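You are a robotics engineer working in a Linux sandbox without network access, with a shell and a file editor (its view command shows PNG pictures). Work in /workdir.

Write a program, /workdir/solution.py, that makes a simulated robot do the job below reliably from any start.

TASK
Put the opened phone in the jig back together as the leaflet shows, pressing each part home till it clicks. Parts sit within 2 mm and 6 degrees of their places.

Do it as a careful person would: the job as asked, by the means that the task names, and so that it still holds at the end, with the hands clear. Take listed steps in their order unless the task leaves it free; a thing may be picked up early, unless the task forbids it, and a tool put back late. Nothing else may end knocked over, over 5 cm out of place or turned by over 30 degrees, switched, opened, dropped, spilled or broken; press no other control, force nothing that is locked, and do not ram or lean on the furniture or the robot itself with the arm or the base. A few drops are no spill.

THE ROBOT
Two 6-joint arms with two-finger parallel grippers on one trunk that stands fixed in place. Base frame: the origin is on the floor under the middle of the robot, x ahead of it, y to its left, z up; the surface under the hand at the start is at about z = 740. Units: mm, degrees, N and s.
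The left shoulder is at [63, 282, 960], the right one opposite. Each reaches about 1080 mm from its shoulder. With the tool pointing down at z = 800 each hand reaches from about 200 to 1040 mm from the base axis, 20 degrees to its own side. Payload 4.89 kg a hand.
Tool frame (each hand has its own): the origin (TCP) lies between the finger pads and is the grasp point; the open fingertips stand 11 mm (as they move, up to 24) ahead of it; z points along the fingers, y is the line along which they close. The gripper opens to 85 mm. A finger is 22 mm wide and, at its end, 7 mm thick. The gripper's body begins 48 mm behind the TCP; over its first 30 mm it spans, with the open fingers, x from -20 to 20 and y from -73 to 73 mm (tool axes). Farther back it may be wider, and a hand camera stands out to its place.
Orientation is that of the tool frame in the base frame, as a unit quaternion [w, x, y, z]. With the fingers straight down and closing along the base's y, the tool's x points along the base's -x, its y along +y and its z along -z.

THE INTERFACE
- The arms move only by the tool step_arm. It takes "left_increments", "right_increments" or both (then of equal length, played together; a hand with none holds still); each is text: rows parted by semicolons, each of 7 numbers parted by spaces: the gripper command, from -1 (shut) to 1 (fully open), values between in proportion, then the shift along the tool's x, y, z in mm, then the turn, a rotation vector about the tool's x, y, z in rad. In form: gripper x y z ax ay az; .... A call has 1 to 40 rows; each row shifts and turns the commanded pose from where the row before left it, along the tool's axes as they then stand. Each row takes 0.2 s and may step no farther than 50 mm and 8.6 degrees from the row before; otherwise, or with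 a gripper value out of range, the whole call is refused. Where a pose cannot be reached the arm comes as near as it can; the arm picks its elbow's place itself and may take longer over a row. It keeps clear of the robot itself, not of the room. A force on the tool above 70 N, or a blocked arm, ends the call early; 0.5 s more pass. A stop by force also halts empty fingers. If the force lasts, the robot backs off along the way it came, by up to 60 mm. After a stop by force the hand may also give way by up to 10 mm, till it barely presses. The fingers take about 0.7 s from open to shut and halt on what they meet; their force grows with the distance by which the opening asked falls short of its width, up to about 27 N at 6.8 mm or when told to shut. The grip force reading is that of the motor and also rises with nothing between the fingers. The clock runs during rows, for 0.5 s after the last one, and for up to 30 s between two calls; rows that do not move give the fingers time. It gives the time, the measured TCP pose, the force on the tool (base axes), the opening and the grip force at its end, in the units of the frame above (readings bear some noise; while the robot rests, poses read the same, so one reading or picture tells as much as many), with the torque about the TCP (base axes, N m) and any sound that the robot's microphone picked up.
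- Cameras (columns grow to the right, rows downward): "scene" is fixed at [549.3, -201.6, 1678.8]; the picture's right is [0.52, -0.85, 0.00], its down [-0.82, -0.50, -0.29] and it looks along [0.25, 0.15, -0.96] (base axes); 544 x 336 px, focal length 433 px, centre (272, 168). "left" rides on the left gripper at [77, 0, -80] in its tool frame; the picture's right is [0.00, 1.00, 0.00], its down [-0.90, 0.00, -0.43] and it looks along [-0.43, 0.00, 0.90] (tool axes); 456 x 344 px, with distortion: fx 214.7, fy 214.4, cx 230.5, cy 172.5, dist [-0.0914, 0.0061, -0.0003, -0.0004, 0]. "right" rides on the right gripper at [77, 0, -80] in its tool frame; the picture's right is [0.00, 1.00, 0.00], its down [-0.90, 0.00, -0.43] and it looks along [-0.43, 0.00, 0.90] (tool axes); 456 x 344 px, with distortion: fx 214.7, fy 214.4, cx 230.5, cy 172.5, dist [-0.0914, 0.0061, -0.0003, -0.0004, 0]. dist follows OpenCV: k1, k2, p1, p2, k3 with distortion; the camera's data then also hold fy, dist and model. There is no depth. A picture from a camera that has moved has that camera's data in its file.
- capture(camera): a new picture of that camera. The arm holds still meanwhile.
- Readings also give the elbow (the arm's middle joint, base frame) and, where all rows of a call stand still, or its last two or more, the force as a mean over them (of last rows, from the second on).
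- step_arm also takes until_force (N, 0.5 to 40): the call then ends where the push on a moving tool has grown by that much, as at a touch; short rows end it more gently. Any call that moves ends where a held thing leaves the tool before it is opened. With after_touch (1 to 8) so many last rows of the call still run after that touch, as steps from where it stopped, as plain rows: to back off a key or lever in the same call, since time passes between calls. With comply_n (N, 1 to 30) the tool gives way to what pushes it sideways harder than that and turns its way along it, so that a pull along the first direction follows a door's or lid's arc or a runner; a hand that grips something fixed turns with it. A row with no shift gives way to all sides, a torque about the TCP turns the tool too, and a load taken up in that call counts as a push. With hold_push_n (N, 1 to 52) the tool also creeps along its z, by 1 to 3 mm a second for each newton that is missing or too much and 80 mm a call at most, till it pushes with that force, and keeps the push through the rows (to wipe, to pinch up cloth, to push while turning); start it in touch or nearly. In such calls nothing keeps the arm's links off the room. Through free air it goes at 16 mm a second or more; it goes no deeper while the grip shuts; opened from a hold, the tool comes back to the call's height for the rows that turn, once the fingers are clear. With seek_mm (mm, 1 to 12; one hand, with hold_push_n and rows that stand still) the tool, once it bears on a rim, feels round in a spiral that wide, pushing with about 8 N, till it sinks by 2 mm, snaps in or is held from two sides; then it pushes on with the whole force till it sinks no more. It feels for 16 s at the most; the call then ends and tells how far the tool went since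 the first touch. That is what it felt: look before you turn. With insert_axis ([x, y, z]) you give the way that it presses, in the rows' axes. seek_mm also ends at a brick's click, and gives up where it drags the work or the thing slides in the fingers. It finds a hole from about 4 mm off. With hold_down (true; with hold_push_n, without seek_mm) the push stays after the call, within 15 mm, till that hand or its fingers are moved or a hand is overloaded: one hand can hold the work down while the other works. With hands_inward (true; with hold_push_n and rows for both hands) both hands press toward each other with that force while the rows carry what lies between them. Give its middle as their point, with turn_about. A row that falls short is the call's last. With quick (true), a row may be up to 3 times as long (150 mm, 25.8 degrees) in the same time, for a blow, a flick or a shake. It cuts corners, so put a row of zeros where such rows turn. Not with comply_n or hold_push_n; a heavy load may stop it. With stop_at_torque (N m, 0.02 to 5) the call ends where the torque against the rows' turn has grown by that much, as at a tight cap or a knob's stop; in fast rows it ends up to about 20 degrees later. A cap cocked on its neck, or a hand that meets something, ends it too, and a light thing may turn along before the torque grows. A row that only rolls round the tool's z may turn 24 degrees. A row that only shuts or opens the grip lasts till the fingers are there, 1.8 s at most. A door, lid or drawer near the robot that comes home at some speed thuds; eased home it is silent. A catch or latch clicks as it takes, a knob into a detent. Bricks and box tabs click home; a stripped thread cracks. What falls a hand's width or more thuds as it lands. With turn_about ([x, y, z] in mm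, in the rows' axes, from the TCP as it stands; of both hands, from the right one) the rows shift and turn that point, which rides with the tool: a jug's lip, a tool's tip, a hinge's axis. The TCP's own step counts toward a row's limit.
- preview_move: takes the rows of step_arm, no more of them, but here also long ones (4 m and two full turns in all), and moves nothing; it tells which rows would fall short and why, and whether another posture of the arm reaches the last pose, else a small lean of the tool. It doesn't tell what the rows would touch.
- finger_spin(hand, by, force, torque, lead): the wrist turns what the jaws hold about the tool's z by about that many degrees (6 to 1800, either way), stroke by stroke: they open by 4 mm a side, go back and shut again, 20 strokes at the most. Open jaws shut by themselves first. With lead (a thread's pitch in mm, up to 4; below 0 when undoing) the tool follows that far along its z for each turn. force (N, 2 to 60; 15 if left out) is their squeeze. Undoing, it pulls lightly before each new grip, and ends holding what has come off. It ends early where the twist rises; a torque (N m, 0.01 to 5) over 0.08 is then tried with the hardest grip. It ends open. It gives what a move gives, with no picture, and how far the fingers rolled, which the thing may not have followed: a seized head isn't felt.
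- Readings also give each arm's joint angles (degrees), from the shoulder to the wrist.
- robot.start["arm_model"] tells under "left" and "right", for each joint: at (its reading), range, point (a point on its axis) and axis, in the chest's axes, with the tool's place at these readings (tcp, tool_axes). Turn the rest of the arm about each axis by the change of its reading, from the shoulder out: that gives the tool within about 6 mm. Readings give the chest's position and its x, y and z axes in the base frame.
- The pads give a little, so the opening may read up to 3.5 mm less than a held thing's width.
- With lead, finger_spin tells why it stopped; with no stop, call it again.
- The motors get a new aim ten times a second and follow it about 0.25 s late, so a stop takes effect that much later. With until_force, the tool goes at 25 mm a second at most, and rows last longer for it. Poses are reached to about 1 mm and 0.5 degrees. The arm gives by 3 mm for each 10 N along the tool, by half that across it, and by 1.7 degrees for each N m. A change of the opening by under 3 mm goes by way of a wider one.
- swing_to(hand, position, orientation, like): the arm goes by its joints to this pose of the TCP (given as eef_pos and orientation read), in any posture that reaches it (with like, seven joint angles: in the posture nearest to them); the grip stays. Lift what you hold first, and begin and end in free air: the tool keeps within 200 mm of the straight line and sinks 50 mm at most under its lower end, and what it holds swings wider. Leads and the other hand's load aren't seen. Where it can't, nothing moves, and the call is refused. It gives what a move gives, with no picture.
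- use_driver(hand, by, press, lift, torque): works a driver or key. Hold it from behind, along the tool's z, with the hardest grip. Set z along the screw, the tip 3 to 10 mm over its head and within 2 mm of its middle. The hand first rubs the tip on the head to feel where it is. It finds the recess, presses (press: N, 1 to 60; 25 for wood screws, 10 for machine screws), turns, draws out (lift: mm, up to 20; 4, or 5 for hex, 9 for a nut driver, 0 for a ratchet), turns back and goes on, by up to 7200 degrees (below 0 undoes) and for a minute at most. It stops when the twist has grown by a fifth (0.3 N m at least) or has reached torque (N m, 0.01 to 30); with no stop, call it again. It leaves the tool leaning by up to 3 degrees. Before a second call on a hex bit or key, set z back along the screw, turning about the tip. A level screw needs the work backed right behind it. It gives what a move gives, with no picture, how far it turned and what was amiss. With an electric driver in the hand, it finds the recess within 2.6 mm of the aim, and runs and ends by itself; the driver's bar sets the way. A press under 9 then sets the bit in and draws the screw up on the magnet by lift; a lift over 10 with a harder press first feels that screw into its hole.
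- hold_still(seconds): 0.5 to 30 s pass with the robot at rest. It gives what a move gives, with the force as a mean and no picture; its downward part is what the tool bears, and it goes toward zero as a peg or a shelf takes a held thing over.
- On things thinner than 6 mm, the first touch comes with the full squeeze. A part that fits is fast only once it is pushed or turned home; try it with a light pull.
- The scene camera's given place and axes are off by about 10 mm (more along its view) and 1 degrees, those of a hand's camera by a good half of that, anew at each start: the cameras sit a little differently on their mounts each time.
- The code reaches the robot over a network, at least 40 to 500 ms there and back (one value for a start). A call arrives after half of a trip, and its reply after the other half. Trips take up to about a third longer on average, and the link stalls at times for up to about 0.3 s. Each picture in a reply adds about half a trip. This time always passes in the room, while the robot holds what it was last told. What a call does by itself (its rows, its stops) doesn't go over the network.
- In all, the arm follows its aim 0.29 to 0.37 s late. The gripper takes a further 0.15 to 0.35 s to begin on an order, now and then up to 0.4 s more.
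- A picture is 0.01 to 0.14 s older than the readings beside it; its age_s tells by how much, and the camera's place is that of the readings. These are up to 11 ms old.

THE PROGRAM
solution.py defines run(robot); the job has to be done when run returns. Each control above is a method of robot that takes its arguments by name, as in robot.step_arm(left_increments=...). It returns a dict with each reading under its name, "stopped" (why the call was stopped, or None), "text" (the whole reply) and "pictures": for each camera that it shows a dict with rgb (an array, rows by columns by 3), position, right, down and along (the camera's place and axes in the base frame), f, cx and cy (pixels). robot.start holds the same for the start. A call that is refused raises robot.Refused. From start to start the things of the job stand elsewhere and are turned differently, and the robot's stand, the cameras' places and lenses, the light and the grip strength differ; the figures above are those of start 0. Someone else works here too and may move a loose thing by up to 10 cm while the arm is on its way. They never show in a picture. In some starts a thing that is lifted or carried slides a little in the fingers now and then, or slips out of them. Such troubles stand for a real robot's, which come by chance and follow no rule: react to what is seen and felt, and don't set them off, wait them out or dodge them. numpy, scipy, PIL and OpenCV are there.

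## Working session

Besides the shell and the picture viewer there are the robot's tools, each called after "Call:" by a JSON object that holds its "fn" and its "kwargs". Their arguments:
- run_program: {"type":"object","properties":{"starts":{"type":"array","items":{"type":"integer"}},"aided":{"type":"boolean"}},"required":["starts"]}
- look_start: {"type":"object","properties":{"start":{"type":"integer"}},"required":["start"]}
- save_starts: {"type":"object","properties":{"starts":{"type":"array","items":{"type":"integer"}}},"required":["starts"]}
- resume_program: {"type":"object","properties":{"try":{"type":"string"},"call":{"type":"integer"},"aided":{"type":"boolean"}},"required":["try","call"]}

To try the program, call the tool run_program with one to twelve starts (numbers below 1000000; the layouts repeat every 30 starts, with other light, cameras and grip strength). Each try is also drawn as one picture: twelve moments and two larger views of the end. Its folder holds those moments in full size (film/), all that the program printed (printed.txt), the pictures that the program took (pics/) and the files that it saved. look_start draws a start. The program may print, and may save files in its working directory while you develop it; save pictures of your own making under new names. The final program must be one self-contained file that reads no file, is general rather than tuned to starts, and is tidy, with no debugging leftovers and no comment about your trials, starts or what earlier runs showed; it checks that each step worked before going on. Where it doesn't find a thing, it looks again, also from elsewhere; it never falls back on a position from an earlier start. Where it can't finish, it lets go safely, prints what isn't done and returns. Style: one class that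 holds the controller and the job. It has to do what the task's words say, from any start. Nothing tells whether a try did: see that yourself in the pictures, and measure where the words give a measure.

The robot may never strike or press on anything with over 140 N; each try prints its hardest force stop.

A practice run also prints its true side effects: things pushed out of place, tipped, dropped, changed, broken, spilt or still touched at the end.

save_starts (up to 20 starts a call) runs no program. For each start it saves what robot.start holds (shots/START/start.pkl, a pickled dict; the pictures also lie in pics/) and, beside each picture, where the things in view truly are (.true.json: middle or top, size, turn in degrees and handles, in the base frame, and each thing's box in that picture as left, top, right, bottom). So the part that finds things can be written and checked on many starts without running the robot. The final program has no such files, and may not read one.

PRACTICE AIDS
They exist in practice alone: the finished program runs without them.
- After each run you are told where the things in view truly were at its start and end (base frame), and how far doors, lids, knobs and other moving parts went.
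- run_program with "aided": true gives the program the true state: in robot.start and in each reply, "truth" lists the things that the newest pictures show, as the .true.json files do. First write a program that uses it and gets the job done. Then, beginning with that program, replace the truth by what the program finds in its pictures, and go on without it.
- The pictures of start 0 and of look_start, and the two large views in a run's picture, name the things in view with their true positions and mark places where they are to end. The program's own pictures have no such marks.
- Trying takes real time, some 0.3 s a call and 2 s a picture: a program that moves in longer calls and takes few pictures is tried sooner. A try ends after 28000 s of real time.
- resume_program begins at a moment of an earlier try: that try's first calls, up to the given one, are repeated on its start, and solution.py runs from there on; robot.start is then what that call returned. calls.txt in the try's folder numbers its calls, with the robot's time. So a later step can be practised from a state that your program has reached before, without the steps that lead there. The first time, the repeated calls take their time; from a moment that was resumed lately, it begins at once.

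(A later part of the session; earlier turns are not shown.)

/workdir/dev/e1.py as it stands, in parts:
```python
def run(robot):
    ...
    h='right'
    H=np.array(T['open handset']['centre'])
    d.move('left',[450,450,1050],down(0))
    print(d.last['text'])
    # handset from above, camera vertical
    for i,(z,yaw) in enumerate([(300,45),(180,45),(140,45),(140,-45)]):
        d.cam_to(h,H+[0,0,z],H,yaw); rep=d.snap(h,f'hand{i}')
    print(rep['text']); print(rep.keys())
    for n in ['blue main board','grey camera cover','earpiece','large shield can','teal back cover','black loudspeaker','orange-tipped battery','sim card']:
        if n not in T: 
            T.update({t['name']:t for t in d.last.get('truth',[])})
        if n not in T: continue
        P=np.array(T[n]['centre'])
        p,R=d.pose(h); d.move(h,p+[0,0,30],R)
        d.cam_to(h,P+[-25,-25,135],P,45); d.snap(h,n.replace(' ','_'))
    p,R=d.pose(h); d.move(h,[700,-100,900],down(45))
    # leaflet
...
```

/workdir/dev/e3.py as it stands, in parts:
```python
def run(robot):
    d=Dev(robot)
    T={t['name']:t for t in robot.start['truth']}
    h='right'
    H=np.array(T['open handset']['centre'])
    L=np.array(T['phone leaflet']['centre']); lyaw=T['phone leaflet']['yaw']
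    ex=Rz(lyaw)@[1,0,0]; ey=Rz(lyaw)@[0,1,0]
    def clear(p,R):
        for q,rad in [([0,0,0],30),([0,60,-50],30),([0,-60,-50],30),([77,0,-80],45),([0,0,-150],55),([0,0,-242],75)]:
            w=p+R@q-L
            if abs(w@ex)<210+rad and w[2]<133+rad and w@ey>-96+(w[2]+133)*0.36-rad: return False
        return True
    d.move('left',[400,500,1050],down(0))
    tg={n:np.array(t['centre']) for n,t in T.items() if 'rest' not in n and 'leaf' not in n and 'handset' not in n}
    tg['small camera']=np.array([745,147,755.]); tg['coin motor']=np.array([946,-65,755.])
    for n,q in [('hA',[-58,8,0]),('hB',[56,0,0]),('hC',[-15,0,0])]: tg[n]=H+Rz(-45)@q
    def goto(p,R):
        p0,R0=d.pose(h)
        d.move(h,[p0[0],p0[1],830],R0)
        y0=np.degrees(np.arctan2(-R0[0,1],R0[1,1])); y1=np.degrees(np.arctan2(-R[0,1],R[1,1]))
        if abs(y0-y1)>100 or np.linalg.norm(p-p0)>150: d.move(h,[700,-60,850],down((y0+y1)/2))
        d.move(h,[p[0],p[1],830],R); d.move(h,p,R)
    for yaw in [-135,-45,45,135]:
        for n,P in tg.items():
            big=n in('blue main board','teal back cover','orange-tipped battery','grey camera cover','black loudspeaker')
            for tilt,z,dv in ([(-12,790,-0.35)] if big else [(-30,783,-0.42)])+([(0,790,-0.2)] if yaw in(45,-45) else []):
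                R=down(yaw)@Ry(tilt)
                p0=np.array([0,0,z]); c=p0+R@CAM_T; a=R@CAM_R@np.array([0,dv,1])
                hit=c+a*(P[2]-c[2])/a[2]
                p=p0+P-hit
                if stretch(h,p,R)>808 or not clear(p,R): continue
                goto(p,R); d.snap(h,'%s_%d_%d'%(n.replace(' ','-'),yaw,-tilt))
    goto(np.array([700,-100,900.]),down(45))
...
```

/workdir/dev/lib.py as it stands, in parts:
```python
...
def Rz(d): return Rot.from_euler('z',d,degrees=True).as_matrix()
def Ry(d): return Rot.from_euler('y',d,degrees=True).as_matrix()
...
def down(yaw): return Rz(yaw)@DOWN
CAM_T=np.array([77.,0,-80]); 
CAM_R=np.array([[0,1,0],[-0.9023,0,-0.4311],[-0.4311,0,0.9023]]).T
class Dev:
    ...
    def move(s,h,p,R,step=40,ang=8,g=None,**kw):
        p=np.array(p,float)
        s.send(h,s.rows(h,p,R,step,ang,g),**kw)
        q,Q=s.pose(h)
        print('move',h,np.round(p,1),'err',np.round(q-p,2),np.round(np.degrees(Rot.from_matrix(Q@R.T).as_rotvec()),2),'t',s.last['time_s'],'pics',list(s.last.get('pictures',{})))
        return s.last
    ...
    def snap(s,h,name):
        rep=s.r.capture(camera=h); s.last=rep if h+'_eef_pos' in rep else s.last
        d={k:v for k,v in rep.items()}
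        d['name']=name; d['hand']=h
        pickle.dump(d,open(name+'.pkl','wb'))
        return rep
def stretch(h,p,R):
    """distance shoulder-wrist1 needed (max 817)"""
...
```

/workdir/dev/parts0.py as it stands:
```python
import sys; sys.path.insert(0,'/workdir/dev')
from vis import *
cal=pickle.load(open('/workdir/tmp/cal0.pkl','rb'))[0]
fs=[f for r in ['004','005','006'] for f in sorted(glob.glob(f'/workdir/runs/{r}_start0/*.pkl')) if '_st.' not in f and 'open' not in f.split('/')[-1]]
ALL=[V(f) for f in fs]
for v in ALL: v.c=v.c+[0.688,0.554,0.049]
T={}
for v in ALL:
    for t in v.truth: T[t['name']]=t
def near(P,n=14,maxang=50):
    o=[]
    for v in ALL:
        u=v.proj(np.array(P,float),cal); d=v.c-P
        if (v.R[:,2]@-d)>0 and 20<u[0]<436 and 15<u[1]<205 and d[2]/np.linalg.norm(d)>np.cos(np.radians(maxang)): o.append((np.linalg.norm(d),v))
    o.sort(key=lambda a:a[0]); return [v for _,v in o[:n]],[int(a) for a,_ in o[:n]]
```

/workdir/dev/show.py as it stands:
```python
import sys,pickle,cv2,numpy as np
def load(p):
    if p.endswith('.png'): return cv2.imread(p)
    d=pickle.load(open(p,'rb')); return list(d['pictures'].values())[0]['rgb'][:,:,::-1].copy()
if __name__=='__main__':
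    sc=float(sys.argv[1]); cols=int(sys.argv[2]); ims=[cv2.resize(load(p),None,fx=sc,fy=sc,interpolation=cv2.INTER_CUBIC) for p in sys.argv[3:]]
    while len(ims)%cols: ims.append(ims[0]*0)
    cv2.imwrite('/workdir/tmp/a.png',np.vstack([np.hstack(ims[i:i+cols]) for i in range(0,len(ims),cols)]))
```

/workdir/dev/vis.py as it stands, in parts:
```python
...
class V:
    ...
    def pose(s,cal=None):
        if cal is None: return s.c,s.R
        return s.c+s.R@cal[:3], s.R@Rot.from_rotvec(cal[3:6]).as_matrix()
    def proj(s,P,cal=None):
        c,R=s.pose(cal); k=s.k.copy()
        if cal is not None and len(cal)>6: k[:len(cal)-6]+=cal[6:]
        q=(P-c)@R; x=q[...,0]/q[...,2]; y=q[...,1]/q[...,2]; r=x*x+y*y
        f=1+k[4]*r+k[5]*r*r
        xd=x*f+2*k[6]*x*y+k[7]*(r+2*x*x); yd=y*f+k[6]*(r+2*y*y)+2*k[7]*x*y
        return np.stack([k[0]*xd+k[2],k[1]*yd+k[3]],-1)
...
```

View /workdir/tmp/a.png

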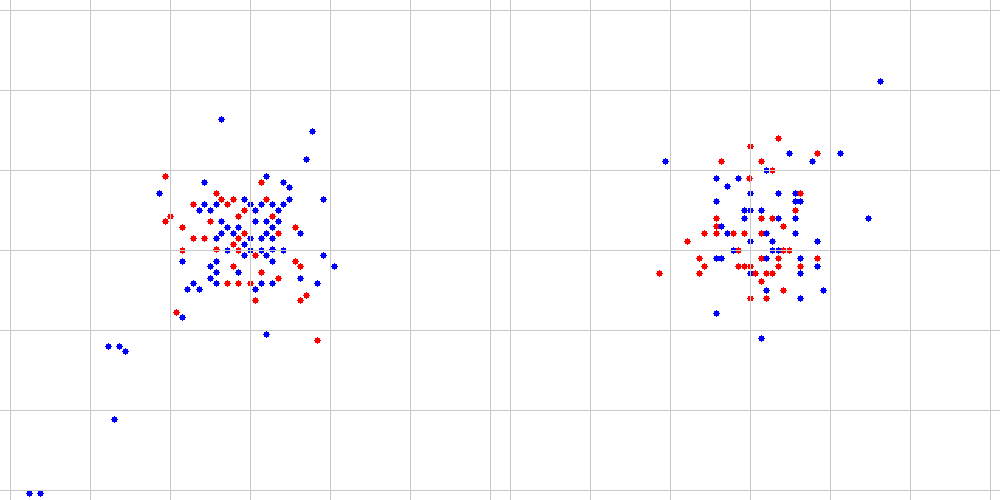

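```bash
cd /workdir; cat > dev/models.py <<'EOF'
import numpy as np, cv2
from scipy.optimize import least_squares
from scipy.spatial.transform import Rotation


def box(x0, x1, y0, y1, radii=(0, 0, 0, 0)):
    """Counter-clockwise outline of a rectangle; radii run from the (x1, y1) corner on."""
    points = []
    corners = ((x1, y1, 1, 1), (x0, y1, -1, 1), (x0, y0, -1, -1), (x1, y0, 1, -1))
    for quarter, ((x, y, sx, sy), r) in enumerate(zip(corners, radii)):
        for a in np.radians(np.linspace(0, 90, 7 if r else 1) + 90 * quarter):
            points.append((x + r * (np.cos(a) - sx), y + r * (np.sin(a) - sy)))
    return np.array(points)


def disc(x, y, r):
    a = np.linspace(0, 2 * np.pi, 24, endpoint=False)
    return np.c_[x + r * np.cos(a), y + r * np.sin(a)]

BLUE=(80,125,160); GREEN=(110,145,120)
SILVER=(150,155,152); DARK=(40,42,42); GOLD=(175,150,85); ORANGE=(165,90,45)
# (outline, z, colour, wall)   wall: height of the side wall under this patch
M={}
M['small camera']=[(box(-4,4,-4,4),0,(35,33,35),3.5),(disc(0,0,1.7),0.4,(62,60,80),0)]
M['earpiece']=[(box(-3,3,-7,7),0,SILVER,3),(box(-1.5,1.5,-5,5),0,DARK,0)]
M['coin motor']=[(disc(0,0,5),0,(135,112,55),3),(disc(0,0,2.5),0,(32,30,28),0)]
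M['large camera']=[(box(-5.5,5.5,-5.5,5.5),-0.4,SILVER,3.6),(disc(0,0,4.1),0,DARK,0),(disc(0,0,2.3),0,(55,58,95),0)]
M['small shield can']=[(box(-6.5,6.5,-5.5,5.5),0,SILVER,2.4)]+[(disc(x,y,0.6),0,DARK,0) for x in(-3.25,3.25) for y in(-2.75,2.75)]
M['large shield can']=[(box(-11,11,-9,9),0,SILVER,2.4)]+[(disc(x,y,0.6),0,DARK,0) for x in(-5.5,5.5) for y in(-4.5,4.5)]
M['sim card']=[(np.array([(11,7.5),(-11,7.5),(-11,-7.5),(7.5,-7.5),(11,-4)]),0,(160,58,52),1),(box(-9,9,2.2,5.4),0,(205,205,200),0)]
M['green port board']=[(box(-7,7,-19,19),0,(58,95,52),1.2),(disc(0,-10,3.5),0,(150,125,58),0),(box(2,7,5.5,12.5),2.2,(160,168,165),2.2)]
M['blue main board']=[(np.array([(47.5,28),(-47.5,28),(-47.5,-28),(-3.3,-28),(-3.3,17.6),(47.5,17.6)]),0,(45,75,105),1.2),
  (box(-26.8,-7.8,8.4,23.4),1,(185,190,190),1),(box(-25.3,-9.3,9.9,21.9),0.6,(48,50,50),0),
  (box(-44.5,-34.5,-22.2,-14.2),1,(185,190,190),1),(box(-43,-36,-20.7,-15.7),0.6,(48,50,50),0),
  (box(-29.5,-4.3,-24.5,-6.3),0.6,(150,158,162),0.6),(box(-28.4,-5.4,-23.4,-7.4),0.3,(48,50,50),0),
  (box(-42.4,-36.4,-2,2),0,(195,175,105),0),(box(38.6,44.6,19.8,25.8),1,DARK,1)]+[(box(x-1.4,x+1.4,y-0.8,y+0.8),0.2,GOLD,0) for x in(-22.2,-17.7,-13.2) for y in(-17.4,-13.4)]
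M['grey camera cover']=[(box(-15,15,-30.7,30.7,(0,6,6,0)),0,(98,102,105),2),(box(0.3,13.3,-6.5,6.5),0,BLUE,-1)]+[(box(-11,9,y-0.8,y+0.8),0,GOLD,0) for y in(-23.2,-18.2,22.8)]
M['black loudspeaker']=[(box(-9,9,-30.7,30.7,(6,0,0,6)),0,(43,45,45),2),(box(-5.5,5.5,-22,-5),0,(160,168,165),0),(box(-4.9,-2.2,12,18),0,(175,120,55),0)]
M['orange-tipped battery']=[(box(-26,26,-22,22),0,(165,172,162),5),(box(-26,-19,-22,22),0,ORANGE,5)]
M['teal back cover']=[(box(-70,70,-34,34,(9,)*4),0,(50,112,118),4),(disc(-45,0,6.8),0.4,(170,175,178),0),(disc(-45,0,5.2),0.4,(45,47,47),0)]+[(box(x-0.5,x+0.5,-20,-7),0,(25,62,66),0) for x in(52.6,54.9,57.1,59.4)]
M['open handset']=[(box(-70,70,-34,34,(9,)*4),5,(38,38,40),5),(box(-52.7,46.5,-29,29),0,(150,150,162),None),(box(-38.2,-17.8,-7,11),0,(115,92,52),0),(box(2.7,6.7,-23,4.5),0,(80,82,78),0),(box(28.3,32.3,-23,4.5),0,(80,82,78),0)]+\
  [(box(*b),2,ORANGE,4) for b in [(-57,-38,35,41.5),(38,57,35,41.5),(-57,-38,-41.5,-35),(38,57,-41.5,-35),(-77,-71,-19.5,19.5),(71,77,-19.5,19.5)]]

def edges(patches,ground=BLUE,spacing=1.0):
    rows=[]
    for k,(line,z,colour,wall) in enumerate(patches):
        if wall is None: continue
        for e,(a,b) in enumerate(zip(line,np.roll(line,-1,0))):
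            length=np.linalg.norm(b-a); t=(b-a)/length; n=np.array([t[1],-t[0]])
            count=max(1,int((length-1)/max(spacing,length/24)))
            for s in length/2+(np.arange(count)-(count-1)/2)*(length-1.0*(count>1))/count:
                p=a+t*s
                def paint(q):
                    for j in range(len(patches)-1,-1,-1):
                        if cv2.pointPolygonTest(patches[j][0].astype(np.float32),(float(q[0]),float(q[1])),False)>0: return j
                    return -1
                i,o=paint(p-0.2*n),paint(p+0.2*n)
                if i!=k or o>k: continue
                c=np.log(np.add(colour,12.))-np.log(np.add(patches[o][2] if o>=0 else ground,12.))
                rows.append([*p,z,*n,0,*c,wall,k,e,o])
    return np.array(rows)
EOF
cat > dev/chk.py <<'EOF'
import sys; sys.path.insert(0,'/workdir/dev')
from parts0 import *
from models import *
np.set_printoptions(suppress=True,precision=2,linewidth=190)
def measure(v,E,p,R,reach):
    P=E[:,:3]@R.T+p; N=E[:,3:6]@R.T; c,Rc=v.pose(cal)
    ray=c-P; side=(ray*N).sum(1)/(ray@R[:,2])
    ts=np.linspace(-reach,reach,int(reach*10)*2+1)
    Tn=np.cross(N,R[:,2])
    im=v.rgb.astype(np.float32)
    prof=0
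    for o in(-.3,0,.3):
        uv=v.proj((P+o*Tn)[:,None]+ts[:,None]*N[:,None],cal).astype(np.float32)
        prof=prof+cv2.remap(im,uv[...,0],uv[...,1],cv2.INTER_CUBIC)/3
    C=E[:,6:9]/np.linalg.norm(E[:,6:9],axis=1)[:,None]
    s=((prof/(prof.mean(1,keepdims=True)+12))*C[:,None]).sum(-1)
    from scipy.ndimage import gaussian_filter1d
    g=-gaussian_filter1d(s,2.5,axis=1,order=1,mode='nearest')
    k=g.argmax(1); ok=(k>0)&(k<len(ts)-1); k=np.clip(k,1,len(ts)-2); i=np.arange(len(k))
    a,b,d=g[i,k-1],g[i,k],g[i,k+1]; off=ts[k]+0.1*(a-d)/(2*(a+d-2*b)-1e-9)
    u=uv[:,len(ts)//2]
    ok&=(b>0.01)&(side*E[:,9]<0.25)&(u[:,0]>4)&(u[:,0]<452)&(u[:,1]>4)&(u[:,1]<208)
    return off,ok,side,N,P
ZT={'small camera':756.6,'earpiece':756,'coin motor':756,'large camera':757,'small shield can':753.8,'large shield can':753.8,'sim card':754,'green port board':754.2,'blue main board':754.2,'grey camera cover':754,'black loudspeaker':754.7,'orange-tipped battery':758.2,'teal back cover':760.6,'open handset':752.9}
POSE={}
for n in M:
    t=T[n]; x=np.array([*t['centre'][:2],ZT[n],t['yaw']]); E=edges(M[n]); Vs,ds=near(x[:3],30 if 'hands' in n else 10,55)
    for reach in(2,1.2,1,1):
        A=[];b=[];idx=[];sd=[]
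        for v in Vs:
            off,ok,side,N,P=measure(v,E,x[:3],Rz(x[3]),reach)
            r=P-x[:3]; A.append(np.c_[N[:,:2],-side,np.radians(r[:,0]*N[:,1]-r[:,1]*N[:,0])][ok]); b.append(off[ok]); idx.append(np.where(ok)[0]); sd.append(side[ok])
        A=np.vstack(A);b=np.concatenate(b);idx=np.concatenate(idx);sd=np.concatenate(sd)
        s=least_squares(lambda d:np.r_[A@d-b,d*[0,0,3,0.3]],np.zeros(4),loss='soft_l1',f_scale=0.15); x=x+s.x
    res=b-A@s.x; POSE[n]=x
    print('==',n,x,len(Vs),'sd %.2f'%(1.48*np.median(abs(res))))
    if len(sys.argv)>1 and not any(a in n for a in sys.argv[1:]): continue
    for k,pt in enumerate(M[n]):
        m=E[idx,10]==k
        if m.sum()<5: continue
        o=[]
        for nm,d in(('+x',(1,0)),('-x',(-1,0)),('+y',(0,1)),('-y',(0,-1))):
            mm=m&(E[idx,3:5]@d>0.8); o.append('%s %5.2f'%(nm,np.median(res[mm])) if mm.sum()>2 else nm+'   -- ')
        dz=-np.polyfit(sd[m],res[m],1)[0]
        # colour
        lo,hi=pt[0].min(0),pt[0].max(0); G=np.stack(np.meshgrid(np.linspace(lo[0],hi[0],21),np.linspace(lo[1],hi[1],21)),-1).reshape(-1,2)
        ins=lambda j,q:cv2.pointPolygonTest(M[n][j][0].astype(np.float32),(float(q[0]),float(q[1])),True)
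        G=np.array([q for q in G if ins(k,q)>0.3 and all(ins(j,q)<-0.3 for j in range(k+1,len(M[n])))])
        col=[]
        if len(G):
          for v in Vs[:5]:
            uv=v.proj(np.c_[G,np.full(len(G),pt[1])]@Rz(x[3]).T+x[:3],cal).astype(np.float32)
            col.append(np.median(cv2.remap(v.rgb,uv[None,:,0],uv[None,:,1],cv2.INTER_LINEAR)[0],0))
        print('  ',k,' '.join(o),'dz %.2f'%dz,np.median(col,0) if col else '')
pickle.dump(POSE,open('/workdir/tmp/pose0.pkl','wb'))
EOF
python3 dev/chk.py
```

```text
== small camera [745.07 146.66 756.32 -47.74] 9 sd 0.41
   0 +x -0.19 -x -0.42 +y -0.11 -y  0.28 dz -0.19 [36. 41. 44.]
   1 +x  0.02 -x -0.25 +y -0.01 -y -0.33 dz 0.18 [60. 66. 79.]
== earpiece [707.95 107.12 755.99 -47.17] 10 sd 0.19
   0 +x -0.14 -x -0.16 +y -0.14 -y  0.02 dz 0.19 [105.5 117.  116. ]
   1 +x  0.09 -x  0.02 +y  0.00 -y -0.09 dz 0.09 [33. 36. 35.]
== coin motor [946.13 -64.99 755.67 -43.  ] 4 sd 0.22
   0 +x -0.17 -x -0.11 +y -0.29 -y   --  dz -0.17 [129.25 115.5   67.  ]
   1 +x  0.01 -x  0.03 +y  0.15 -y  0.00 dz 0.17 [30.  29.5 22. ]
== large camera [711.18 194.72 756.96 -47.15] 6 sd 0.30
   0 +x -0.04 -x -0.06 +y  0.06 -y  0.34 dz 0.13 [135.  146.  143.5]
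   1 +x -0.08 -x  0.12 +y -0.05 -y  0.19 dz -0.18 [39.  44.  43.5]
   2 +x -0.04 -x -0.28 +y -0.07 -y -0.38 dz 0.14 [60. 63. 74.]
== small shield can [659.51  59.38 753.76 -47.09] 10 sd 0.21
   0 +x -0.19 -x -0.22 +y -0.06 -y -0.05 dz 0.01 [123. 134. 131.]
   1 +x -0.17 -x -0.08 +y -0.14 -y -0.11 dz 0.06 [45. 52. 49.]
   2 +x -0.14 -x -0.10 +y -0.11 -y -0.11 dz 0.05 [50. 60. 57.]
   3 +x -0.15 -x -0.12 +y -0.12 -y -0.07 dz 0.06 [50. 58. 55.]
   4 +x -0.15 -x -0.11 +y -0.12 -y -0.08 dz 0.05 [45. 52. 50.]
== large shield can [615.39  15.67 753.69 -47.05] 10 sd 0.18
   0 +x -0.19 -x -0.05 +y -0.04 -y -0.08 dz -0.03 [133. 144. 140.]
   1 +x -0.10 -x -0.10 +y -0.16 -y -0.05 dz 0.04 [53. 62. 58.]
   2 +x -0.07 -x -0.10 +y -0.13 -y -0.04 dz 0.06 [48. 57. 54.]
   3 +x -0.06 -x -0.12 +y -0.11 -y -0.06 dz 0.08 [58. 69. 67.]
   4 +x -0.11 -x -0.13 +y -0.11 -y -0.06 dz 0.09 [60. 72. 69.]
== sim card [ 990.66 -107.76  754.04  -43.21] 2 sd 0.11
   0 +x -0.04 -x   --  +y  0.06 -y   --  dz -0.01 [164.  63.  55.]
   1 +x  0.30 -x -0.05 +y -0.07 -y  0.04 dz -0.01 [207.  201.5 194.5]
== green port board [ 933.33 -166.13  754.08  -43.07] 8 sd 0.20
   0 +x  0.10 -x  0.25 +y  0.06 -y -0.01 dz -0.32 [66. 96. 59.]
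   1 +x  0.02 -x -0.05 +y -0.01 -y -0.09 dz 0.11 [161. 139.  69.]
   2 +x -0.04 -x  0.70 +y -0.59 -y  0.88 dz -0.61 [152. 167. 162.]
== blue main board [592.1   89.76 754.32  42.97] 10 sd 0.31
   0 +x  0.25 -x -0.16 +y -0.14 -y  0.18 dz -0.60 [54. 77. 95.]
   1 +x -0.51 -x -0.23 +y -0.49 -y -0.41 dz -0.10 [157.  168.5 169. ]
   2 +x -0.20 -x  0.04 +y -0.06 -y -0.09 dz 0.29 [47. 50. 51.]
   3 +x -0.51 -x -0.45 +y -0.42 -y -0.55 dz -0.04 [159. 166. 166.]
   4 +x -0.15 -x -0.00 +y -0.15 -y -0.17 dz 0.14 [52. 55. 56.]
   5 +x  0.02 -x  0.13 +y  0.18 -y -0.04 dz 0.47 
   6 +x  0.02 -x  0.12 +y  0.16 -y -0.04 dz 0.42 [55. 58. 58.]
   7 +x -0.08 -x -0.17 +y -0.26 -y -0.05 dz -0.36 [234.  193.  109.5]
   8 +x -0.26 -x -0.35 +y -0.27 -y -0.01 dz -0.57 [38. 44. 45.]
   9 +x -0.06 -x -0.15 +y -0.20 -y  0.01 dz -0.05 [185. 165. 111.]
   10 +x -0.03 -x -0.14 +y -0.17 -y -0.09 dz -0.08 [186. 161. 104.]
   11 +x -0.05 -x -0.05 +y -0.14 -y -0.01 dz -0.01 [181. 162. 113.]
   12 +x -0.02 -x -0.13 +y -0.20 -y -0.05 dz -0.04 [186. 166. 116.]
   13 +x -0.07 -x -0.14 +y -0.18 -y -0.04 dz -0.01 [196. 179. 116.]
   14 +x  0.01 -x -0.09 +y -0.15 -y -0.03 dz -0.04 [193. 174. 119.]
== grey camera cover [658.62 154.13 754.02 -46.89] 10 sd 0.22
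   0 +x  0.14 -x  0.33 +y  0.16 -y  0.25 dz -0.31 [102.5 108.  109. ]
   1 +x   --  -x -0.10 +y  0.01 -y -0.14 dz -0.10 [ 93. 140. 167.]
   2 +x -0.25 -x -0.11 +y -0.08 -y -0.06 dz -0.03 [189. 165. 104.]
   3 +x -0.19 -x -0.10 +y -0.09 -y -0.06 dz -0.05 [173. 148. 104.]
   4 +x  0.12 -x -0.05 +y  0.03 -y  0.04 dz -0.08 [124. 108.  77.]
== black loudspeaker [ 889.72 -124.94  754.72  -43.11] 10 sd 0.23
   0 +x -0.15 -x -0.32 +y -0.02 -y -0.02 dz -0.08 [42. 45. 46.]
   1 +x  0.04 -x  0.04 +y  0.04 -y  0.07 dz 0.16 [143. 155. 152.]
   2 +x -0.16 -x  0.07 +y  0.14 -y  0.07 dz 0.16 [158. 113.  50.]
== orange-tipped battery [ 854.68 -206.06  758.25  136.72] 10 sd 0.17
   0 +x  0.04 -x   --  +y -0.01 -y -0.03 dz 0.02 [164. 169. 162.]
   1 +x  0.10 -x  0.04 +y -0.07 -y  0.05 dz -0.39 [176.  97.  45.]
== teal back cover [839.79  29.56 759.78 -35.93] 10 sd 0.27
   0 +x -0.08 -x -0.29 +y -0.12 -y -0.16 dz -0.28 [ 50. 114. 121.]
   1 +x -0.06 -x  0.10 +y -0.04 -y  0.21 dz 0.01 [117. 133. 131.]
   2 +x -0.16 -x  0.06 +y  0.10 -y -0.28 dz 0.35 [41. 44. 43.]
   3 +x  0.11 -x -0.08 +y -0.18 -y  0.08 dz 0.11 [27. 60. 63.]
   4 +x  0.04 -x  0.03 +y -0.10 -y  0.06 dz -0.01 [25.5 57.  61. ]
   5 +x  0.07 -x -0.02 +y -0.15 -y  0.06 dz 0.00 [27. 55. 57.]
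   6 +x -0.02 -x  0.07 +y -0.14 -y  0.00 dz -0.05 [25. 54. 57.]
== open handset [742.63 -49.67 752.6  -45.02] 30 sd 0.55
   0 +x -0.22 -x -0.31 +y -0.48 -y -0.24 dz -0.33 [19. 21. 21.]
   2 +x -0.34 -x  0.69 +y  0.52 -y  0.08 dz 0.54 [91. 75. 51.]
   3 +x -0.09 -x  0.08 +y  0.11 -y  0.37 dz 0.41 [69. 70. 64.]
   4 +x  0.43 -x -0.45 +y  0.12 -y  0.37 dz 0.65 [75. 81. 79.]
   5 +x -0.24 -x  0.17 +y -0.40 -y  0.63 dz -0.75 [122.  72.  40.]
   6 +x  0.33 -x -0.26 +y -0.22 -y  0.52 dz -0.65 [153.  86.  45.]
   7 +x -0.23 -x  0.30 +y  0.60 -y  0.01 dz -0.58 [0. 0. 0.]
   8 +x  0.33 -x -0.23 +y  0.43 -y -0.05 dz -0.63 [0. 0. 0.]
   9 +x   --  -x -0.07 +y -0.12 -y  0.12 dz -0.52 [133.  76.  33.]
   10 +x  0.19 -x   --  +y  0.01 -y  0.17 dz -0.78 [0. 0. 0.]
```

```bash
cd /workdir; cat > dev/phys.py <<'EOF'
np.set_printoptions(suppress=True,precision=2,linewidth=170)
H0=np.array([742.46,-49.5,753.0]); HY=-45.
P0={'small camera':[745.07,146.66,756.5,-47.1],'earpiece':[707.95,107.12,756,-47.1],'coin motor':[946.13,-64.99,756,-43.1],'large camera':[711.18,194.72,756.6,-47.1],
'small shield can':[659.51,59.38,753.8,-47.1],'large shield can':[615.39,15.67,753.8,-47.1],'sim card':[990.66,-107.76,754.0,-43.1],'green port board':[933.33,-166.13,754.1,-43.1],
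'blue main board':[592.1,89.76,754.1,42.9],'grey camera cover':[658.62,154.13,754.0,-47.0],'black loudspeaker':[889.72,-124.94,754.8,-43.1],'orange-tipped battery':[854.68,-206.06,758.2,136.8],'teal back cover':[839.79,29.56,759.8,-35.93]}
def tip(w): return 24.25-57.15+np.sqrt(57.15**2-(w/2-5.5)**2)
def gv(w): return float(np.clip(w/42.5-1,-1,1))
class Ph(Dev):
    h='right'
    def __init__(s,robot):
        Dev.__init__(s,robot); s.grip['right']=gv(s.last['right_opening']); s.n=0
    def state(s,tag=''):
        L=s.last;h=s.h; p,R=s.pose(h); t=p+R[:,2]*tip(L[h+'_opening'])
        extra=[l for l in L['text'].split('\n') if not l.startswith(('time_s','left','right','chest','stopped'))]
        print('%-10s t%.0f tipH'%(tag,L['time_s']),Rz(-HY)@(t-H0),'F',L.get(h+'_mean force',L[h+'_ft_force']),'op',L[h+'_opening'],L[h+'_grasp_force'],'STOP' if L['stopped'] else '',*extra)
    def send(s,h,rows,**kw):
        for i in range(0,len(rows),40):
            txt='; '.join(' '.join('%.5f'%v for v in r) for r in rows[i:i+40])
            s.last=s.r.step_arm(**{h+'_increments':txt},**kw); s.grip[h]=rows[i:i+40][-1][0]
            if s.last['stopped']: break
        return s.last
    def mv(s,p,R,**kw):
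        s.send(s.h,s.rows(s.h,np.array(p,float),R,kw.pop('step',40),8,kw.pop('g',None)),**kw)
    def rel(s,d,step=40,zeros=0,**kw):
        p,R=s.pose(s.h); s.send(s.h,s.rows(s.h,p+d,R,step)+[[s.grip[s.h],0,0,0,0,0,0]]*zeros,**kw)
    def fine(s,t,R,w,tol=0.25,ztol=0.6,n=14):
        errs=[]
        for i in range(n):
            p,Q=s.pose(s.h); e=t-(p+Q[:,2]*tip(w)); rv=Rot.from_matrix(Q.T@R).as_rotvec(); eh=Rz(-HY)@e; errs.append(eh)
            if max(abs(eh[:2]))<tol and abs(e[2])<ztol: break
            if np.degrees(np.linalg.norm(rv))<0.4: rv*=0
            s.send(s.h,[[s.grip[s.h],*(Q.T@e),*rv]])
        print('  fine',len(errs),'last',errs[-1],'rot',np.degrees(rv))
    def travel(s,t,R,w,g=None,z=790):
        p,Q=s.pose(s.h)
        if p[2]<z+20: s.mv([p[0],p[1],z+24],Q)
        p=t-R[:,2]*tip(w); y0=np.degrees(np.arctan2(-Q[0,1],Q[1,1])); y1=np.degrees(np.arctan2(-R[0,1],R[1,1]))
        if abs(y0-y1)>150: s.mv([700,-60,z+24],down((y0+y1)/2))
        s.mv([p[0],p[1],z+24],R,g=g); s.mv(p,R,step=15)
    def fingers(s,w): s.send(s.h,[[gv(w),0,0,0,0,0,0]]*1); s.send(s.h,[[gv(w),0,0,0,0,0,0]]*3)
    def pic(s,name):
        s.n+=1; last=s.last; s.snap(s.h,'%02d_%s'%(s.n,name.replace(' ','_'))); s.last=last
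    def pick(s,name,turn,width,off,depth,tilt=0,squeeze=None):
        x=P0[name]; R=down(x[3]+turn)@Ry(-tilt); t=np.array(x[:3])+Rz(x[3])@[*off,-depth]
        s.travel(t+[0,0,8],R,width,g=gv(width+8)); s.mv(t-R[:,2]*tip(width),R,step=4); s.fine(t,R,width,0.5,0.3)
        s.fingers(0 if squeeze is None else width-squeeze); s.state('grip')
        p,Q=s.pose(s.h); s.held=(Q.T@(np.array(x[:3])-p),Q.T@Rz(x[3])); s.w=width
        print('  held',s.held[0]); s.pic('grip'); s.rel([0,0,12],step=4); s.state('lift'); s.pic('lift')
    def over(s,place,dz,tol=0.25,dyaw=0):
        R=Rz(HY+dyaw)@s.held[1].T; p=H0+Rz(HY)@place+[0,0,dz]-R@s.held[0]
        t=p+R[:,2]*tip(s.w)
        if np.linalg.norm(s.pose(s.h)[0]-p)>15: s.travel(t+[0,0,6],R,s.w)
        s.mv(p,R,step=3); s.fine(t,R,s.w,tol); s.part('over')
    def part(s,tag):
        p,Q=s.pose(s.h); print('  part',Rz(-HY)@(p+Q@s.held[0]-H0),end=' '); s.state(tag)
    def truth(s,name):
        for t in s.r.capture(camera=s.h).get('truth',[]):
            if t['name']==name: print('  truth',Rz(-HY)@(t['centre']-H0),t['yaw'],t['tilt'],t['foot_top_z'],{k:v for k,v in t.items() if k not in('name','centre','yaw','tilt','foot_top_z','size','box')})
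    def view(s,place,name,turn=None):
        p,Q=s.pose(s.h); yaw=np.degrees(np.arctan2(-Q[0,1],Q[1,1])) if turn is None else HY+turn
        R=down(yaw)@Ry(-10); P=H0+Rz(HY)@place
        p0=np.array([0,0,796.]); c=p0+R@CAM_T; a=R@CAM_R@np.array([0,-0.42,1]); hit=c+a*(P[2]-c[2])/a[2]
        s.rel([0,0,12],step=6); s.mv(p0+P-hit,R); s.pic(name); s.truth(name)
    def press(s,xy,top,turn=0,forces=(4,8,15,25),w=0):
        R=down(HY+turn); t=H0+Rz(HY)@[*xy,top+2]
        s.travel(t+[0,0,6],R,w,g=gv(w),z=775); s.mv(t-R[:,2]*tip(w),R,step=3)
        s.rel([0,0,-5],step=0.5,until_force=2); s.state('touch')
        for f in forces:
            s.send(s.h,[[gv(w),0,0,0,0,0,0]]*4,hold_push_n=f); s.state('push %g'%f)
        s.rel([0,0,10],step=5)
EOF
cat > dev/e5.py <<'EOF'
def run(robot):
    d=Ph(robot)
    d.move('left',[400,500,1050],down(0))
    d.pick('earpiece',0,14,(6,0),1.2)
    pl=np.array([-60.5,0,3])
    d.over(pl,2.5)
    d.rel([0,0,-5],step=0.3,until_force=1.5); d.part('touch'); print(d.last['text'])
    d.pic('down')
    for f in (3,6,10):
        d.send('right',[[-1,0,0,0,0,0,0]]*4,hold_push_n=f); d.part('push %g'%f)
    print(d.last['text'])
    d.fingers(19); d.state('open')
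    d.view(pl,'earpiece')
    d.press((-54,0),3)
    d.view(pl,'earpiece')
EOF
cat dev/lib.py dev/phys.py dev/e5.py > solution.py
```

```text
(no output)
```

Call:
{"fn": "run_program", "kwargs": {"starts": [0], "aided": true}}

```text
start 0: the program ran to its end; ended at 76 s after 48 calls; force stops 0; side effects: none; picture: runs/008_start0/film.png
truly, at the start (base frame, mm): earpiece middle [708.0, 107.0, 755.0], turned -47.0 degrees; green port board middle [933.0, -166.0, 755.0], turned -43.0 degrees; blue main board middle [592.0, 90.0, 754.0], turned 43.0 degrees; large shield can middle [615.0, 16.0, 753.0], turned -47.0 degrees; small shield can middle [659.0, 59.0, 753.0], turned -47.0 degrees; large camera middle [711.0, 195.0, 755.0], turned -47.0 degrees; sim card middle [991.0, -108.0, 753.0], turned -43.0 degrees; grey camera cover middle [659.0, 154.0, 752.0], turned -47.0 degrees; black loudspeaker middle [890.0, -125.0, 753.0], turned -43.0 degrees; orange-tipped battery middle [855.0, -206.0, 756.0], turned 137.0 degrees; teal back cover middle [840.0, 30.0, 758.0], turned -36.0 degrees; open handset middle [742.0, -50.0, 754.0], turned -45.0 degrees; blue parts rest middle [653.0, 111.0, 746.0], turned -47.0 degrees; phone leaflet middle [959.0, 162.0, 873.0], turned -40.0 degrees; blue parts rest middle [913.0, -144.0, 746.0], turned -43.0 degrees; blue parts rest middle [840.0, 30.0, 749.0], turned -36.0 degrees
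truly, at the end (base frame, mm): earpiece middle [708.0, 107.0, 755.0], turned -47.0 degrees; coin motor middle [946.0, -65.0, 755.0], turned -43.0 degrees; green port board middle [933.0, -166.0, 755.0], turned -43.0 degrees; blue main board middle [592.0, 90.0, 754.0], turned 43.0 degrees; large shield can middle [615.0, 16.0, 753.0], turned -47.0 degrees; small shield can middle [659.0, 59.0, 753.0], turned -47.0 degrees; large camera middle [711.0, 195.0, 755.0], turned -47.0 degrees; sim card middle [991.0, -108.0, 753.0], turned -43.0 degrees; grey camera cover middle [659.0, 154.0, 752.0], turned -47.0 degrees; black loudspeaker middle [890.0, -125.0, 753.0], turned -43.0 degrees; orange-tipped battery middle [855.0, -206.0, 756.0], turned 137.0 degrees; teal back cover middle [840.0, 30.0, 758.0], turned -36.0 degrees; open handset middle [743.0, -50.0, 754.0], turned -45.0 degrees; blue parts rest middle [840.0, 30.0, 749.0], turned -36.0 degrees; blue parts rest middle [913.0, -144.0, 746.0], turned -43.0 degrees; blue parts rest middle [653.0, 111.0, 746.0], turned -47.0 degrees
rasp_force: 0.1
left_joint angles: [-35.6, -22.8, 0.0, 121.4, 98.7, 90.0, -35.6]
left_elbow: [-68.9, 321.1, 1351.2]
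right_eef_pos: [703.2, -10.7, 779.1]
right_orientation: [-0.002, 0.38, 0.925, -0.002]
right_ft_force: [0.8, 0.6, 0.0]
right_moment: [-0.05, 0.0, 0.01]
right_opening: 0.1
right_grasp_force: 17.1
right_joint angles: [22.4, 49.6, 0.0, 73.6, 122.8, 90.0, 67.0]
right_elbow: [354.6, -294.7, 1236.4]
right joints allow a turn about the tool's z of: [100.0, -240.0]
chest position: [0.1, 0.2, 960.0]
chest axes: [[1.0, 0.0, 0.0], [0.0, 1.0, 0.0], [0.0, 0.0, 1.0]]
stopped in row 17 (right hand): the force on the tool changed by as much as was asked; the commanded pose now lies on the row's line, as far along as the tool got
  part [-60.92  -0.26   2.  ] push 3     t43 tipH [-55.27  -0.27   1.91] F [-0.79, -0.25, 2.96] op 0.1 16.9 
  part [-60.79  -0.08   1.89] push 6     t45 tipH [-55.13  -0.08   1.81] F [-1.18, -0.61, 5.74] op 0.1 17.3 
  part [-60.72  -0.01   1.79] push 10    t47 tipH [-55.06  -0.01   1.71] F [-2.48, -1.37, 9.48] op 0.1 17.0 
time_s: 47.0
left_eef_pos: [400.3, 498.8, 1050.9]
left_orientation: [0.0, 0.0, 1.0, 0.0]
left_ft_force: [-0.4, -0.3, -0.6]
left_mean force: [0.23, 0.29, -0.12]
left_moment: [-0.01, 0.01, -0.03]
left_opening: 85.0
left_grasp_force: 0.1
left_joint angles: [-35.6, -22.8, 0.0, 121.4, 98.7, 90.0, -35.6]
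left_elbow: [-68.9, 321.1, 1351.2]
right_eef_pos: [703.6, -10.5, 778.7]
right_orientation: [-0.001, 0.38, 0.925, -0.002]
right_ft_force: [-2.6, -2.1, 10.5]
right_mean force: [-2.48, -1.37, 9.48]
right_moment: [0.01, 0.03, 0.01]
right_opening: 0.1
right_grasp_force: 17.0
right_joint angles: [22.4, 49.7, 0.0, 73.5, 122.9, 90.1, 67.0]
right_elbow: [355.9, -291.0, 1235.8]
right joints allow a turn about the tool's z of: [100.0, -240.0]
chest position: [-0.2, 0.2, 960.0]
chest axes: [[1.0, 0.0, 0.0003], [0.0, 1.0, 0.0], [-0.0003, 0.0, 1.0]]
open       t51 tipH [-55.04  -0.1    1.99] F [-0.38, -0.42, 3.04] op 19.1 0.1 
  truth [-135.03   86.3     2.  ] -47.0 0 [753.0, 756.0] {}
touch      t62 tipH [-53.65  -0.01   2.02] F [-0.1, -0.4, 0.4] op 0.0 17.2 STOP
push 4     t64 tipH [-53.72   0.06   1.92] F [-0.9, -0.28, 3.79] op 0.0 17.2 
push 8     t66 tipH [-53.65  -0.01   1.82] F [-1.9, -0.94, 7.19] op 0.0 16.9 
push 15    t68 tipH [-53.59  -0.03   1.52] F [-3.74, -1.85, 13.93] op 0.0 17.1 
push 25    t70 tipH [-53.75   0.01   1.52] F [-6.39, -3.78, 23.04] op 0.0 16.9 
  truth [-135.03   86.3     2.  ] -47.0 0 [753.0, 756.0] {}
```

```bash
cd /workdir; r=$(ls -d runs/* | tail -1); grep -v -E '^(left|chest|right_|time_s)' $r/printed.txt | cut -c1-260
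```

```text
move left [ 400.  500. 1050.] err [ 0.4 -1.3  0.6] [-0.11 -0.23  0.  ] t 2.7 pics []
  fine 2 last [0.42 0.1  0.13] rot [-0.3  -0.12 -0.03]
grip       t14 tipH [-129.5    86.1     2.91] F [-0.38, -0.04, 2.64] op 0.1 16.4 
  held [ 5.66  0.03 23.91]
lift       t16 tipH [-129.55   85.84    6.11] F [1.5, -0.2, 0.3] op 0.1 19.6 STOP
  fine 11 last [ 0.05 -0.22 -0.5 ] rot [ 0.   -0.    0.37]
  part [-60.55   0.19   6.  ] over       t36 tipH [-54.89   0.19   5.91] F [0.4, 0.3, -0.7] op 0.1 19.5 
  part [-60.91  -0.45   2.2 ] touch      t41 tipH [-55.25  -0.45   2.11] F [0.8, 0.6, 0.0] op 0.1 17.1 STOP
right joints allow a turn about the tool's z of: [100.0, -240.0]
stopped in row 17 (right hand): the force on the tool changed by as much as was asked; the commanded pose now lies on the row's line, as far along as the tool got
  part [-60.92  -0.26   2.  ] push 3     t43 tipH [-55.27  -0.27   1.91] F [-0.79, -0.25, 2.96] op 0.1 16.9 
  part [-60.79  -0.08   1.89] push 6     t45 tipH [-55.13  -0.08   1.81] F [-1.18, -0.61, 5.74] op 0.1 17.3 
  part [-60.72  -0.01   1.79] push 10    t47 tipH [-55.06  -0.01   1.71] F [-2.48, -1.37, 9.48] op 0.1 17.0 
right joints allow a turn about the tool's z of: [100.0, -240.0]
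open       t51 tipH [-55.04  -0.1    1.99] F [-0.38, -0.42, 3.04] op 19.1 0.1 
  truth [-135.03   86.3     2.  ] -47.0 0 [753.0, 756.0] {}
touch      t62 tipH [-53.65  -0.01   2.02] F [-0.1, -0.4, 0.4] op 0.0 17.2 STOP
push 4     t64 tipH [-53.72   0.06   1.92] F [-0.9, -0.28, 3.79] op 0.0 17.2 
push 8     t66 tipH [-53.65  -0.01   1.82] F [-1.9, -0.94, 7.19] op 0.0 16.9 
push 15    t68 tipH [-53.59  -0.03   1.52] F [-3.74, -1.85, 13.93] op 0.0 17.1 
push 25    t70 tipH [-53.75   0.01   1.52] F [-6.39, -3.78, 23.04] op 0.0 16.9 
  truth [-135.03   86.3     2.  ] -47.0 0 [753.0, 756.0] {}
```

```bash
cd /workdir; cat > dev/crop.py <<'EOF'
import sys; sys.path.insert(0,'/workdir/dev')
from show import *
x0,x1,y0,y1,sc,cols=[int(a) for a in sys.argv[1].split(',')]
ims=[]
for p in sys.argv[2:]:
    im=cv2.resize(load(p)[y0:y1,x0:x1],None,fx=sc,fy=sc,interpolation=cv2.INTER_CUBIC)
    im=(255*(im/255.)**0.7).astype(np.uint8); cv2.putText(im,p.split('/')[-1][:-4],(2,12),0,0.45,(0,255,255),1); ims.append(im)
while len(ims)%cols: ims.append(ims[0]*0)
cv2.imwrite('/workdir/tmp/a.png',np.vstack([np.hstack(ims[i:i+cols]) for i in range(0,len(ims),cols)]))
EOF
r=runs/008_start0; python3 dev/crop.py 170,280,170,290,4,3 $r/01*.pkl $r/02*.pkl runs/005_start0/open-0.6.pkl
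```

```text
(no output)
```

View /workdir/tmp/a.png

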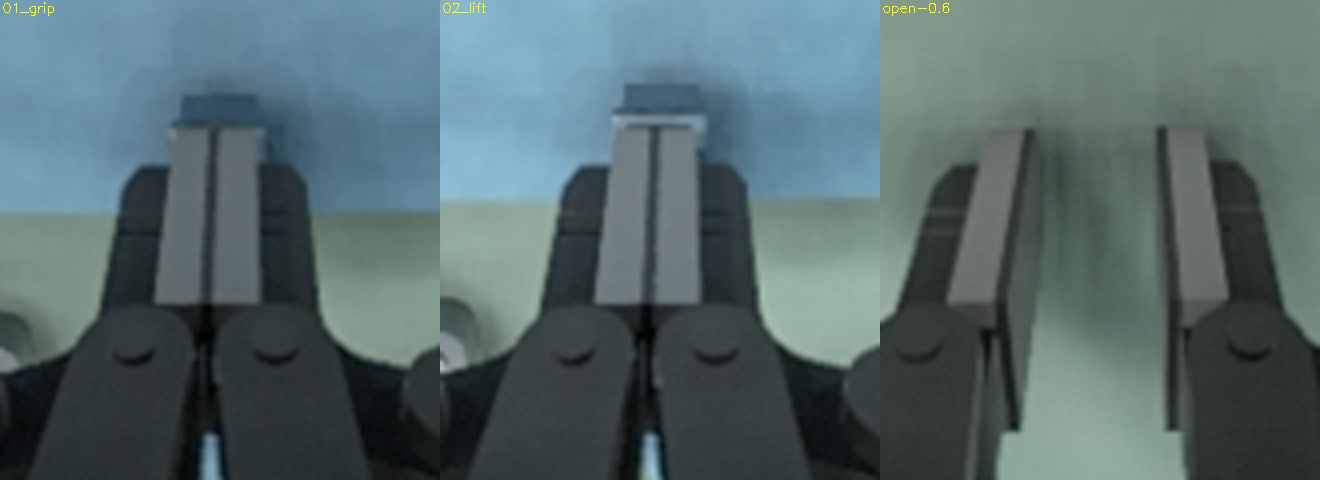

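```bash
cd /workdir; cat > dev/e6.py <<'EOF'
def run(robot):
    d=Ph(robot)
    d.move('left',[400,500,1050],down(0))
    for name,turn,width,off,cases in [('earpiece',0,14,(0,0),[(2.5,3),(2.5,1.5),(1.5,1.5),(1.0,1.5),(1.0,0.8),(0.6,1.5),(1.5,3),(1.0,3)]),
        ('large shield can',0,18,(0,0),[(2,3),(1.5,1.5),(1,1.5),(1,3)]),
        ('small camera',0,8,(0,0),[(2.5,3),(1.5,1.5),(1,1.5),(1.5,3)]),
        ('blue main board',90,44.2,(-25.4,-10),[(3,1.5),(1.2,1.5),(1.2,3),(3,4)]),
        ('green port board',90,14,(0,0),[(3,1.5),(1.2,1.5),(1.2,3)])]:
        x=P0[name]; R=down(x[3]+turn)
        t=np.array(x[:3])+Rz(x[3])@[*off,0]
        if stretch('right',t-R[:,2]*24,R)>812: print('far'); continue
        d.travel(t+[0,0,8],R,width,g=gv(width+8))
        for depth,sq in cases:
            t=np.array(x[:3])+Rz(x[3])@[*off,-depth]
            d.mv(t-R[:,2]*tip(width),R,step=4); d.fine(t,R,width,0.6,0.25)
            p0,Q=d.pose('right')
            d.fingers(width-sq); L=d.last; p1,Q=d.pose('right')
            print(name,'depth',depth,'real %.2f'%(x[2]-(p0[2]-tip(width))),'sq',sq,'op',L['right_opening'],'gf',L['right_grasp_force'],'rise %.1f'%(p1[2]-p0[2]),L['right_mean force'])
            d.rel([0,0,8],step=4,zeros=3); L=d.last; print('    lifted op',L['right_opening'],'gf',L['right_grasp_force'],L['stopped'])
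            d.pic(name[:5]+'_%g_%g'%(depth,sq)); d.truth(name)
            d.mv(p0+[0,0,0.3],R,step=3); d.fingers(width+8)
EOF
cat dev/lib.py dev/phys.py dev/e6.py > solution.py
```

```text
(no output)
```

Call:
{"fn": "run_program", "kwargs": {"starts": [0], "aided": true}}

```text
start 0: the program ran to its end; ended at 489 s after 332 calls; force stops 0; side effects: none; picture: runs/009_start0/film.png
truly, at the start (base frame, mm): earpiece middle [708.0, 107.0, 755.0], turned -47.0 degrees; green port board middle [933.0, -166.0, 755.0], turned -43.0 degrees; blue main board middle [592.0, 90.0, 754.0], turned 43.0 degrees; large shield can middle [615.0, 16.0, 753.0], turned -47.0 degrees; small shield can middle [659.0, 59.0, 753.0], turned -47.0 degrees; large camera middle [711.0, 195.0, 755.0], turned -47.0 degrees; sim card middle [991.0, -108.0, 753.0], turned -43.0 degrees; grey camera cover middle [659.0, 154.0, 752.0], turned -47.0 degrees; black loudspeaker middle [890.0, -125.0, 753.0], turned -43.0 degrees; orange-tipped battery middle [855.0, -206.0, 756.0], turned 137.0 degrees; teal back cover middle [840.0, 30.0, 758.0], turned -36.0 degrees; open handset middle [742.0, -50.0, 754.0], turned -45.0 degrees; blue parts rest middle [653.0, 111.0, 746.0], turned -47.0 degrees; phone leaflet middle [959.0, 162.0, 873.0], turned -40.0 degrees; blue parts rest middle [913.0, -144.0, 746.0], turned -43.0 degrees; blue parts rest middle [840.0, 30.0, 749.0], turned -36.0 degrees
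truly, at the end (base frame, mm): earpiece middle [708.0, 107.0, 755.0], turned -47.0 degrees; green port board middle [933.0, -165.0, 755.0], turned -41.0 degrees; blue main board middle [592.0, 90.0, 754.0], turned 43.0 degrees; large shield can middle [615.0, 16.0, 753.0], turned -48.0 degrees; small shield can middle [659.0, 59.0, 753.0], turned -47.0 degrees; large camera middle [711.0, 195.0, 755.0], turned -47.0 degrees; sim card middle [991.0, -108.0, 753.0], turned -43.0 degrees; grey camera cover middle [659.0, 154.0, 752.0], turned -47.0 degrees; black loudspeaker middle [890.0, -125.0, 753.0], turned -43.0 degrees; orange-tipped battery middle [855.0, -206.0, 756.0], turned 137.0 degrees; teal back cover middle [840.0, 30.0, 758.0], turned -36.0 degrees; blue parts rest middle [913.0, -144.0, 746.0], turned -43.0 degrees; charger board middle [967.0, -313.0, 757.0], turned -45.0 degrees; red contact strip middle [1045.0, -270.0, 753.0], turned 45.0 degrees; black parts rest middle [1039.0, -276.0, 746.0], turned -45.0 degrees; yellow contact strip middle [1078.0, -238.0, 753.0], turned 45.0 degrees
]
    lifted op 8.5 gf 20.5 None
  truth [-137.15  140.74   12.  ] -47.0 10 [762.0, 767.0] {}
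  fine 3 last [-0.44 -0.24  0.13] rot [-0.05 -0.11 -0.08]
small camera depth 1.5 real 1.63 sq 1.5 op 6.7 gf 0.5 rise 0.8 [0.4, 0.5, 2.47]
    lifted op 6.7 gf 0.2 None
  truth [-137.86  141.45    2.  ] -47.0 0 [753.0, 757.0] {}
  fine 3 last [ 0.05 -0.31  0.23] rot [-0.05 -0.11 -0.03]
small camera depth 1 real 1.23 sq 1.5 op 7.2 gf 0.0 rise 0.2 [0.04, 0.12, 0.44]
    lifted op 7.2 gf 0.1 None
  truth [-137.15  140.74    2.  ] -47.0 0 [753.0, 757.0] {}
  fine 3 last [-0.58 -0.1  -0.17] rot [-0.05 -0.11 -0.19]
small camera depth 1.5 real 1.33 sq 3 op 3.9 gf 0.7 rise 1.1 [0.1, 0.14, 2.62]
    lifted op 4.8 gf 0.1 None
  truth [-137.15  140.74    2.  ] -47.0 0 [753.0, 757.0] {}
  fine 4 last [ 0.38  0.5  -0.11] rot [ 0.11 -0.05  0.07]
blue main board depth 3 real 2.89 sq 1.5 op 44.4 gf 2.5 rise 0.1 [-0.15, -0.12, 0.04]
    lifted op 44.4 gf 2.6 None
  truth [-205.03   -7.75    9.  ] 43.0 0 [761.0, 764.0] {}
  fine 2 last [ 0.29  0.18 -0.01] rot [ 0.21 -0.09  0.07]
blue main board depth 1.2 real 1.19 sq 1.5 op 42.9 gf 0.3 rise 0.4 [0.09, 0.19, 1.38]
    lifted op 42.9 gf 0.0 None
  truth [-205.03   -7.75    1.  ] 43.0 0 [753.0, 756.0] {}
  fine 1 last [ 0.47 -0.08  0.19] rot [0.26 0.01 0.07]
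blue main board depth 1.2 real 1.39 sq 3 op 40.4 gf 2.3 rise 2.3 [-0.07, 0.03, 3.92]
    lifted op 44.5 gf 0.0 stopped in row 4 (right hand): the held thing left the tool; the commanded pose is now the measured one
  truth [-204.33   -8.46    1.  ] 43.0 0 [753.0, 756.0] {}
  fine 5 last [-0.23  0.2   0.09] rot [0.26 0.01 0.07]
blue main board depth 3 real 3.09 sq 4 op 43.8 gf 10.3 rise 0.0 [0.07, 0.07, 0.02]
    lifted op 43.8 gf 10.3 None
  truth [-205.03   -7.75   11.  ] 44.0 2 [760.0, 767.0] {}
  fine 3 last [ 0.32 -0.1  -0.17] rot [-0.35  0.22  0.13]
green port board depth 3 real 2.83 sq 1.5 op 14.0 gf 3.3 rise -0.2 [-0.14, 0.21, -0.03]
    lifted op 14.0 gf 4.0 None
  truth [217.11  52.35  10.  ] -43.0 3 [761.0, 766.0] {}
  fine 5 last [0.29 0.3  0.03] rot [ 0.09 -0.21  0.23]
green port board depth 1.2 real 1.23 sq 1.5 op 12.8 gf 0.0 rise 0.4 [0.15, -0.02, 1.29]
    lifted op 12.8 gf 0.0 None
  truth [216.4   53.06   2.  ] -43.0 0 [753.0, 756.0] {}
  fine 5 last [-0.59  0.31 -0.07] rot [ 0.35 -0.22  0.13]
green port board depth 1.2 real 1.13 sq 3 op 11.0 gf 0.3 rise 0.1 [-0.14, 0.45, 0.18]
    lifted op 11.0 gf 0.0 None
  truth [216.4   53.06   2.  ] -42.0 0 [753.0, 756.0] {}
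```

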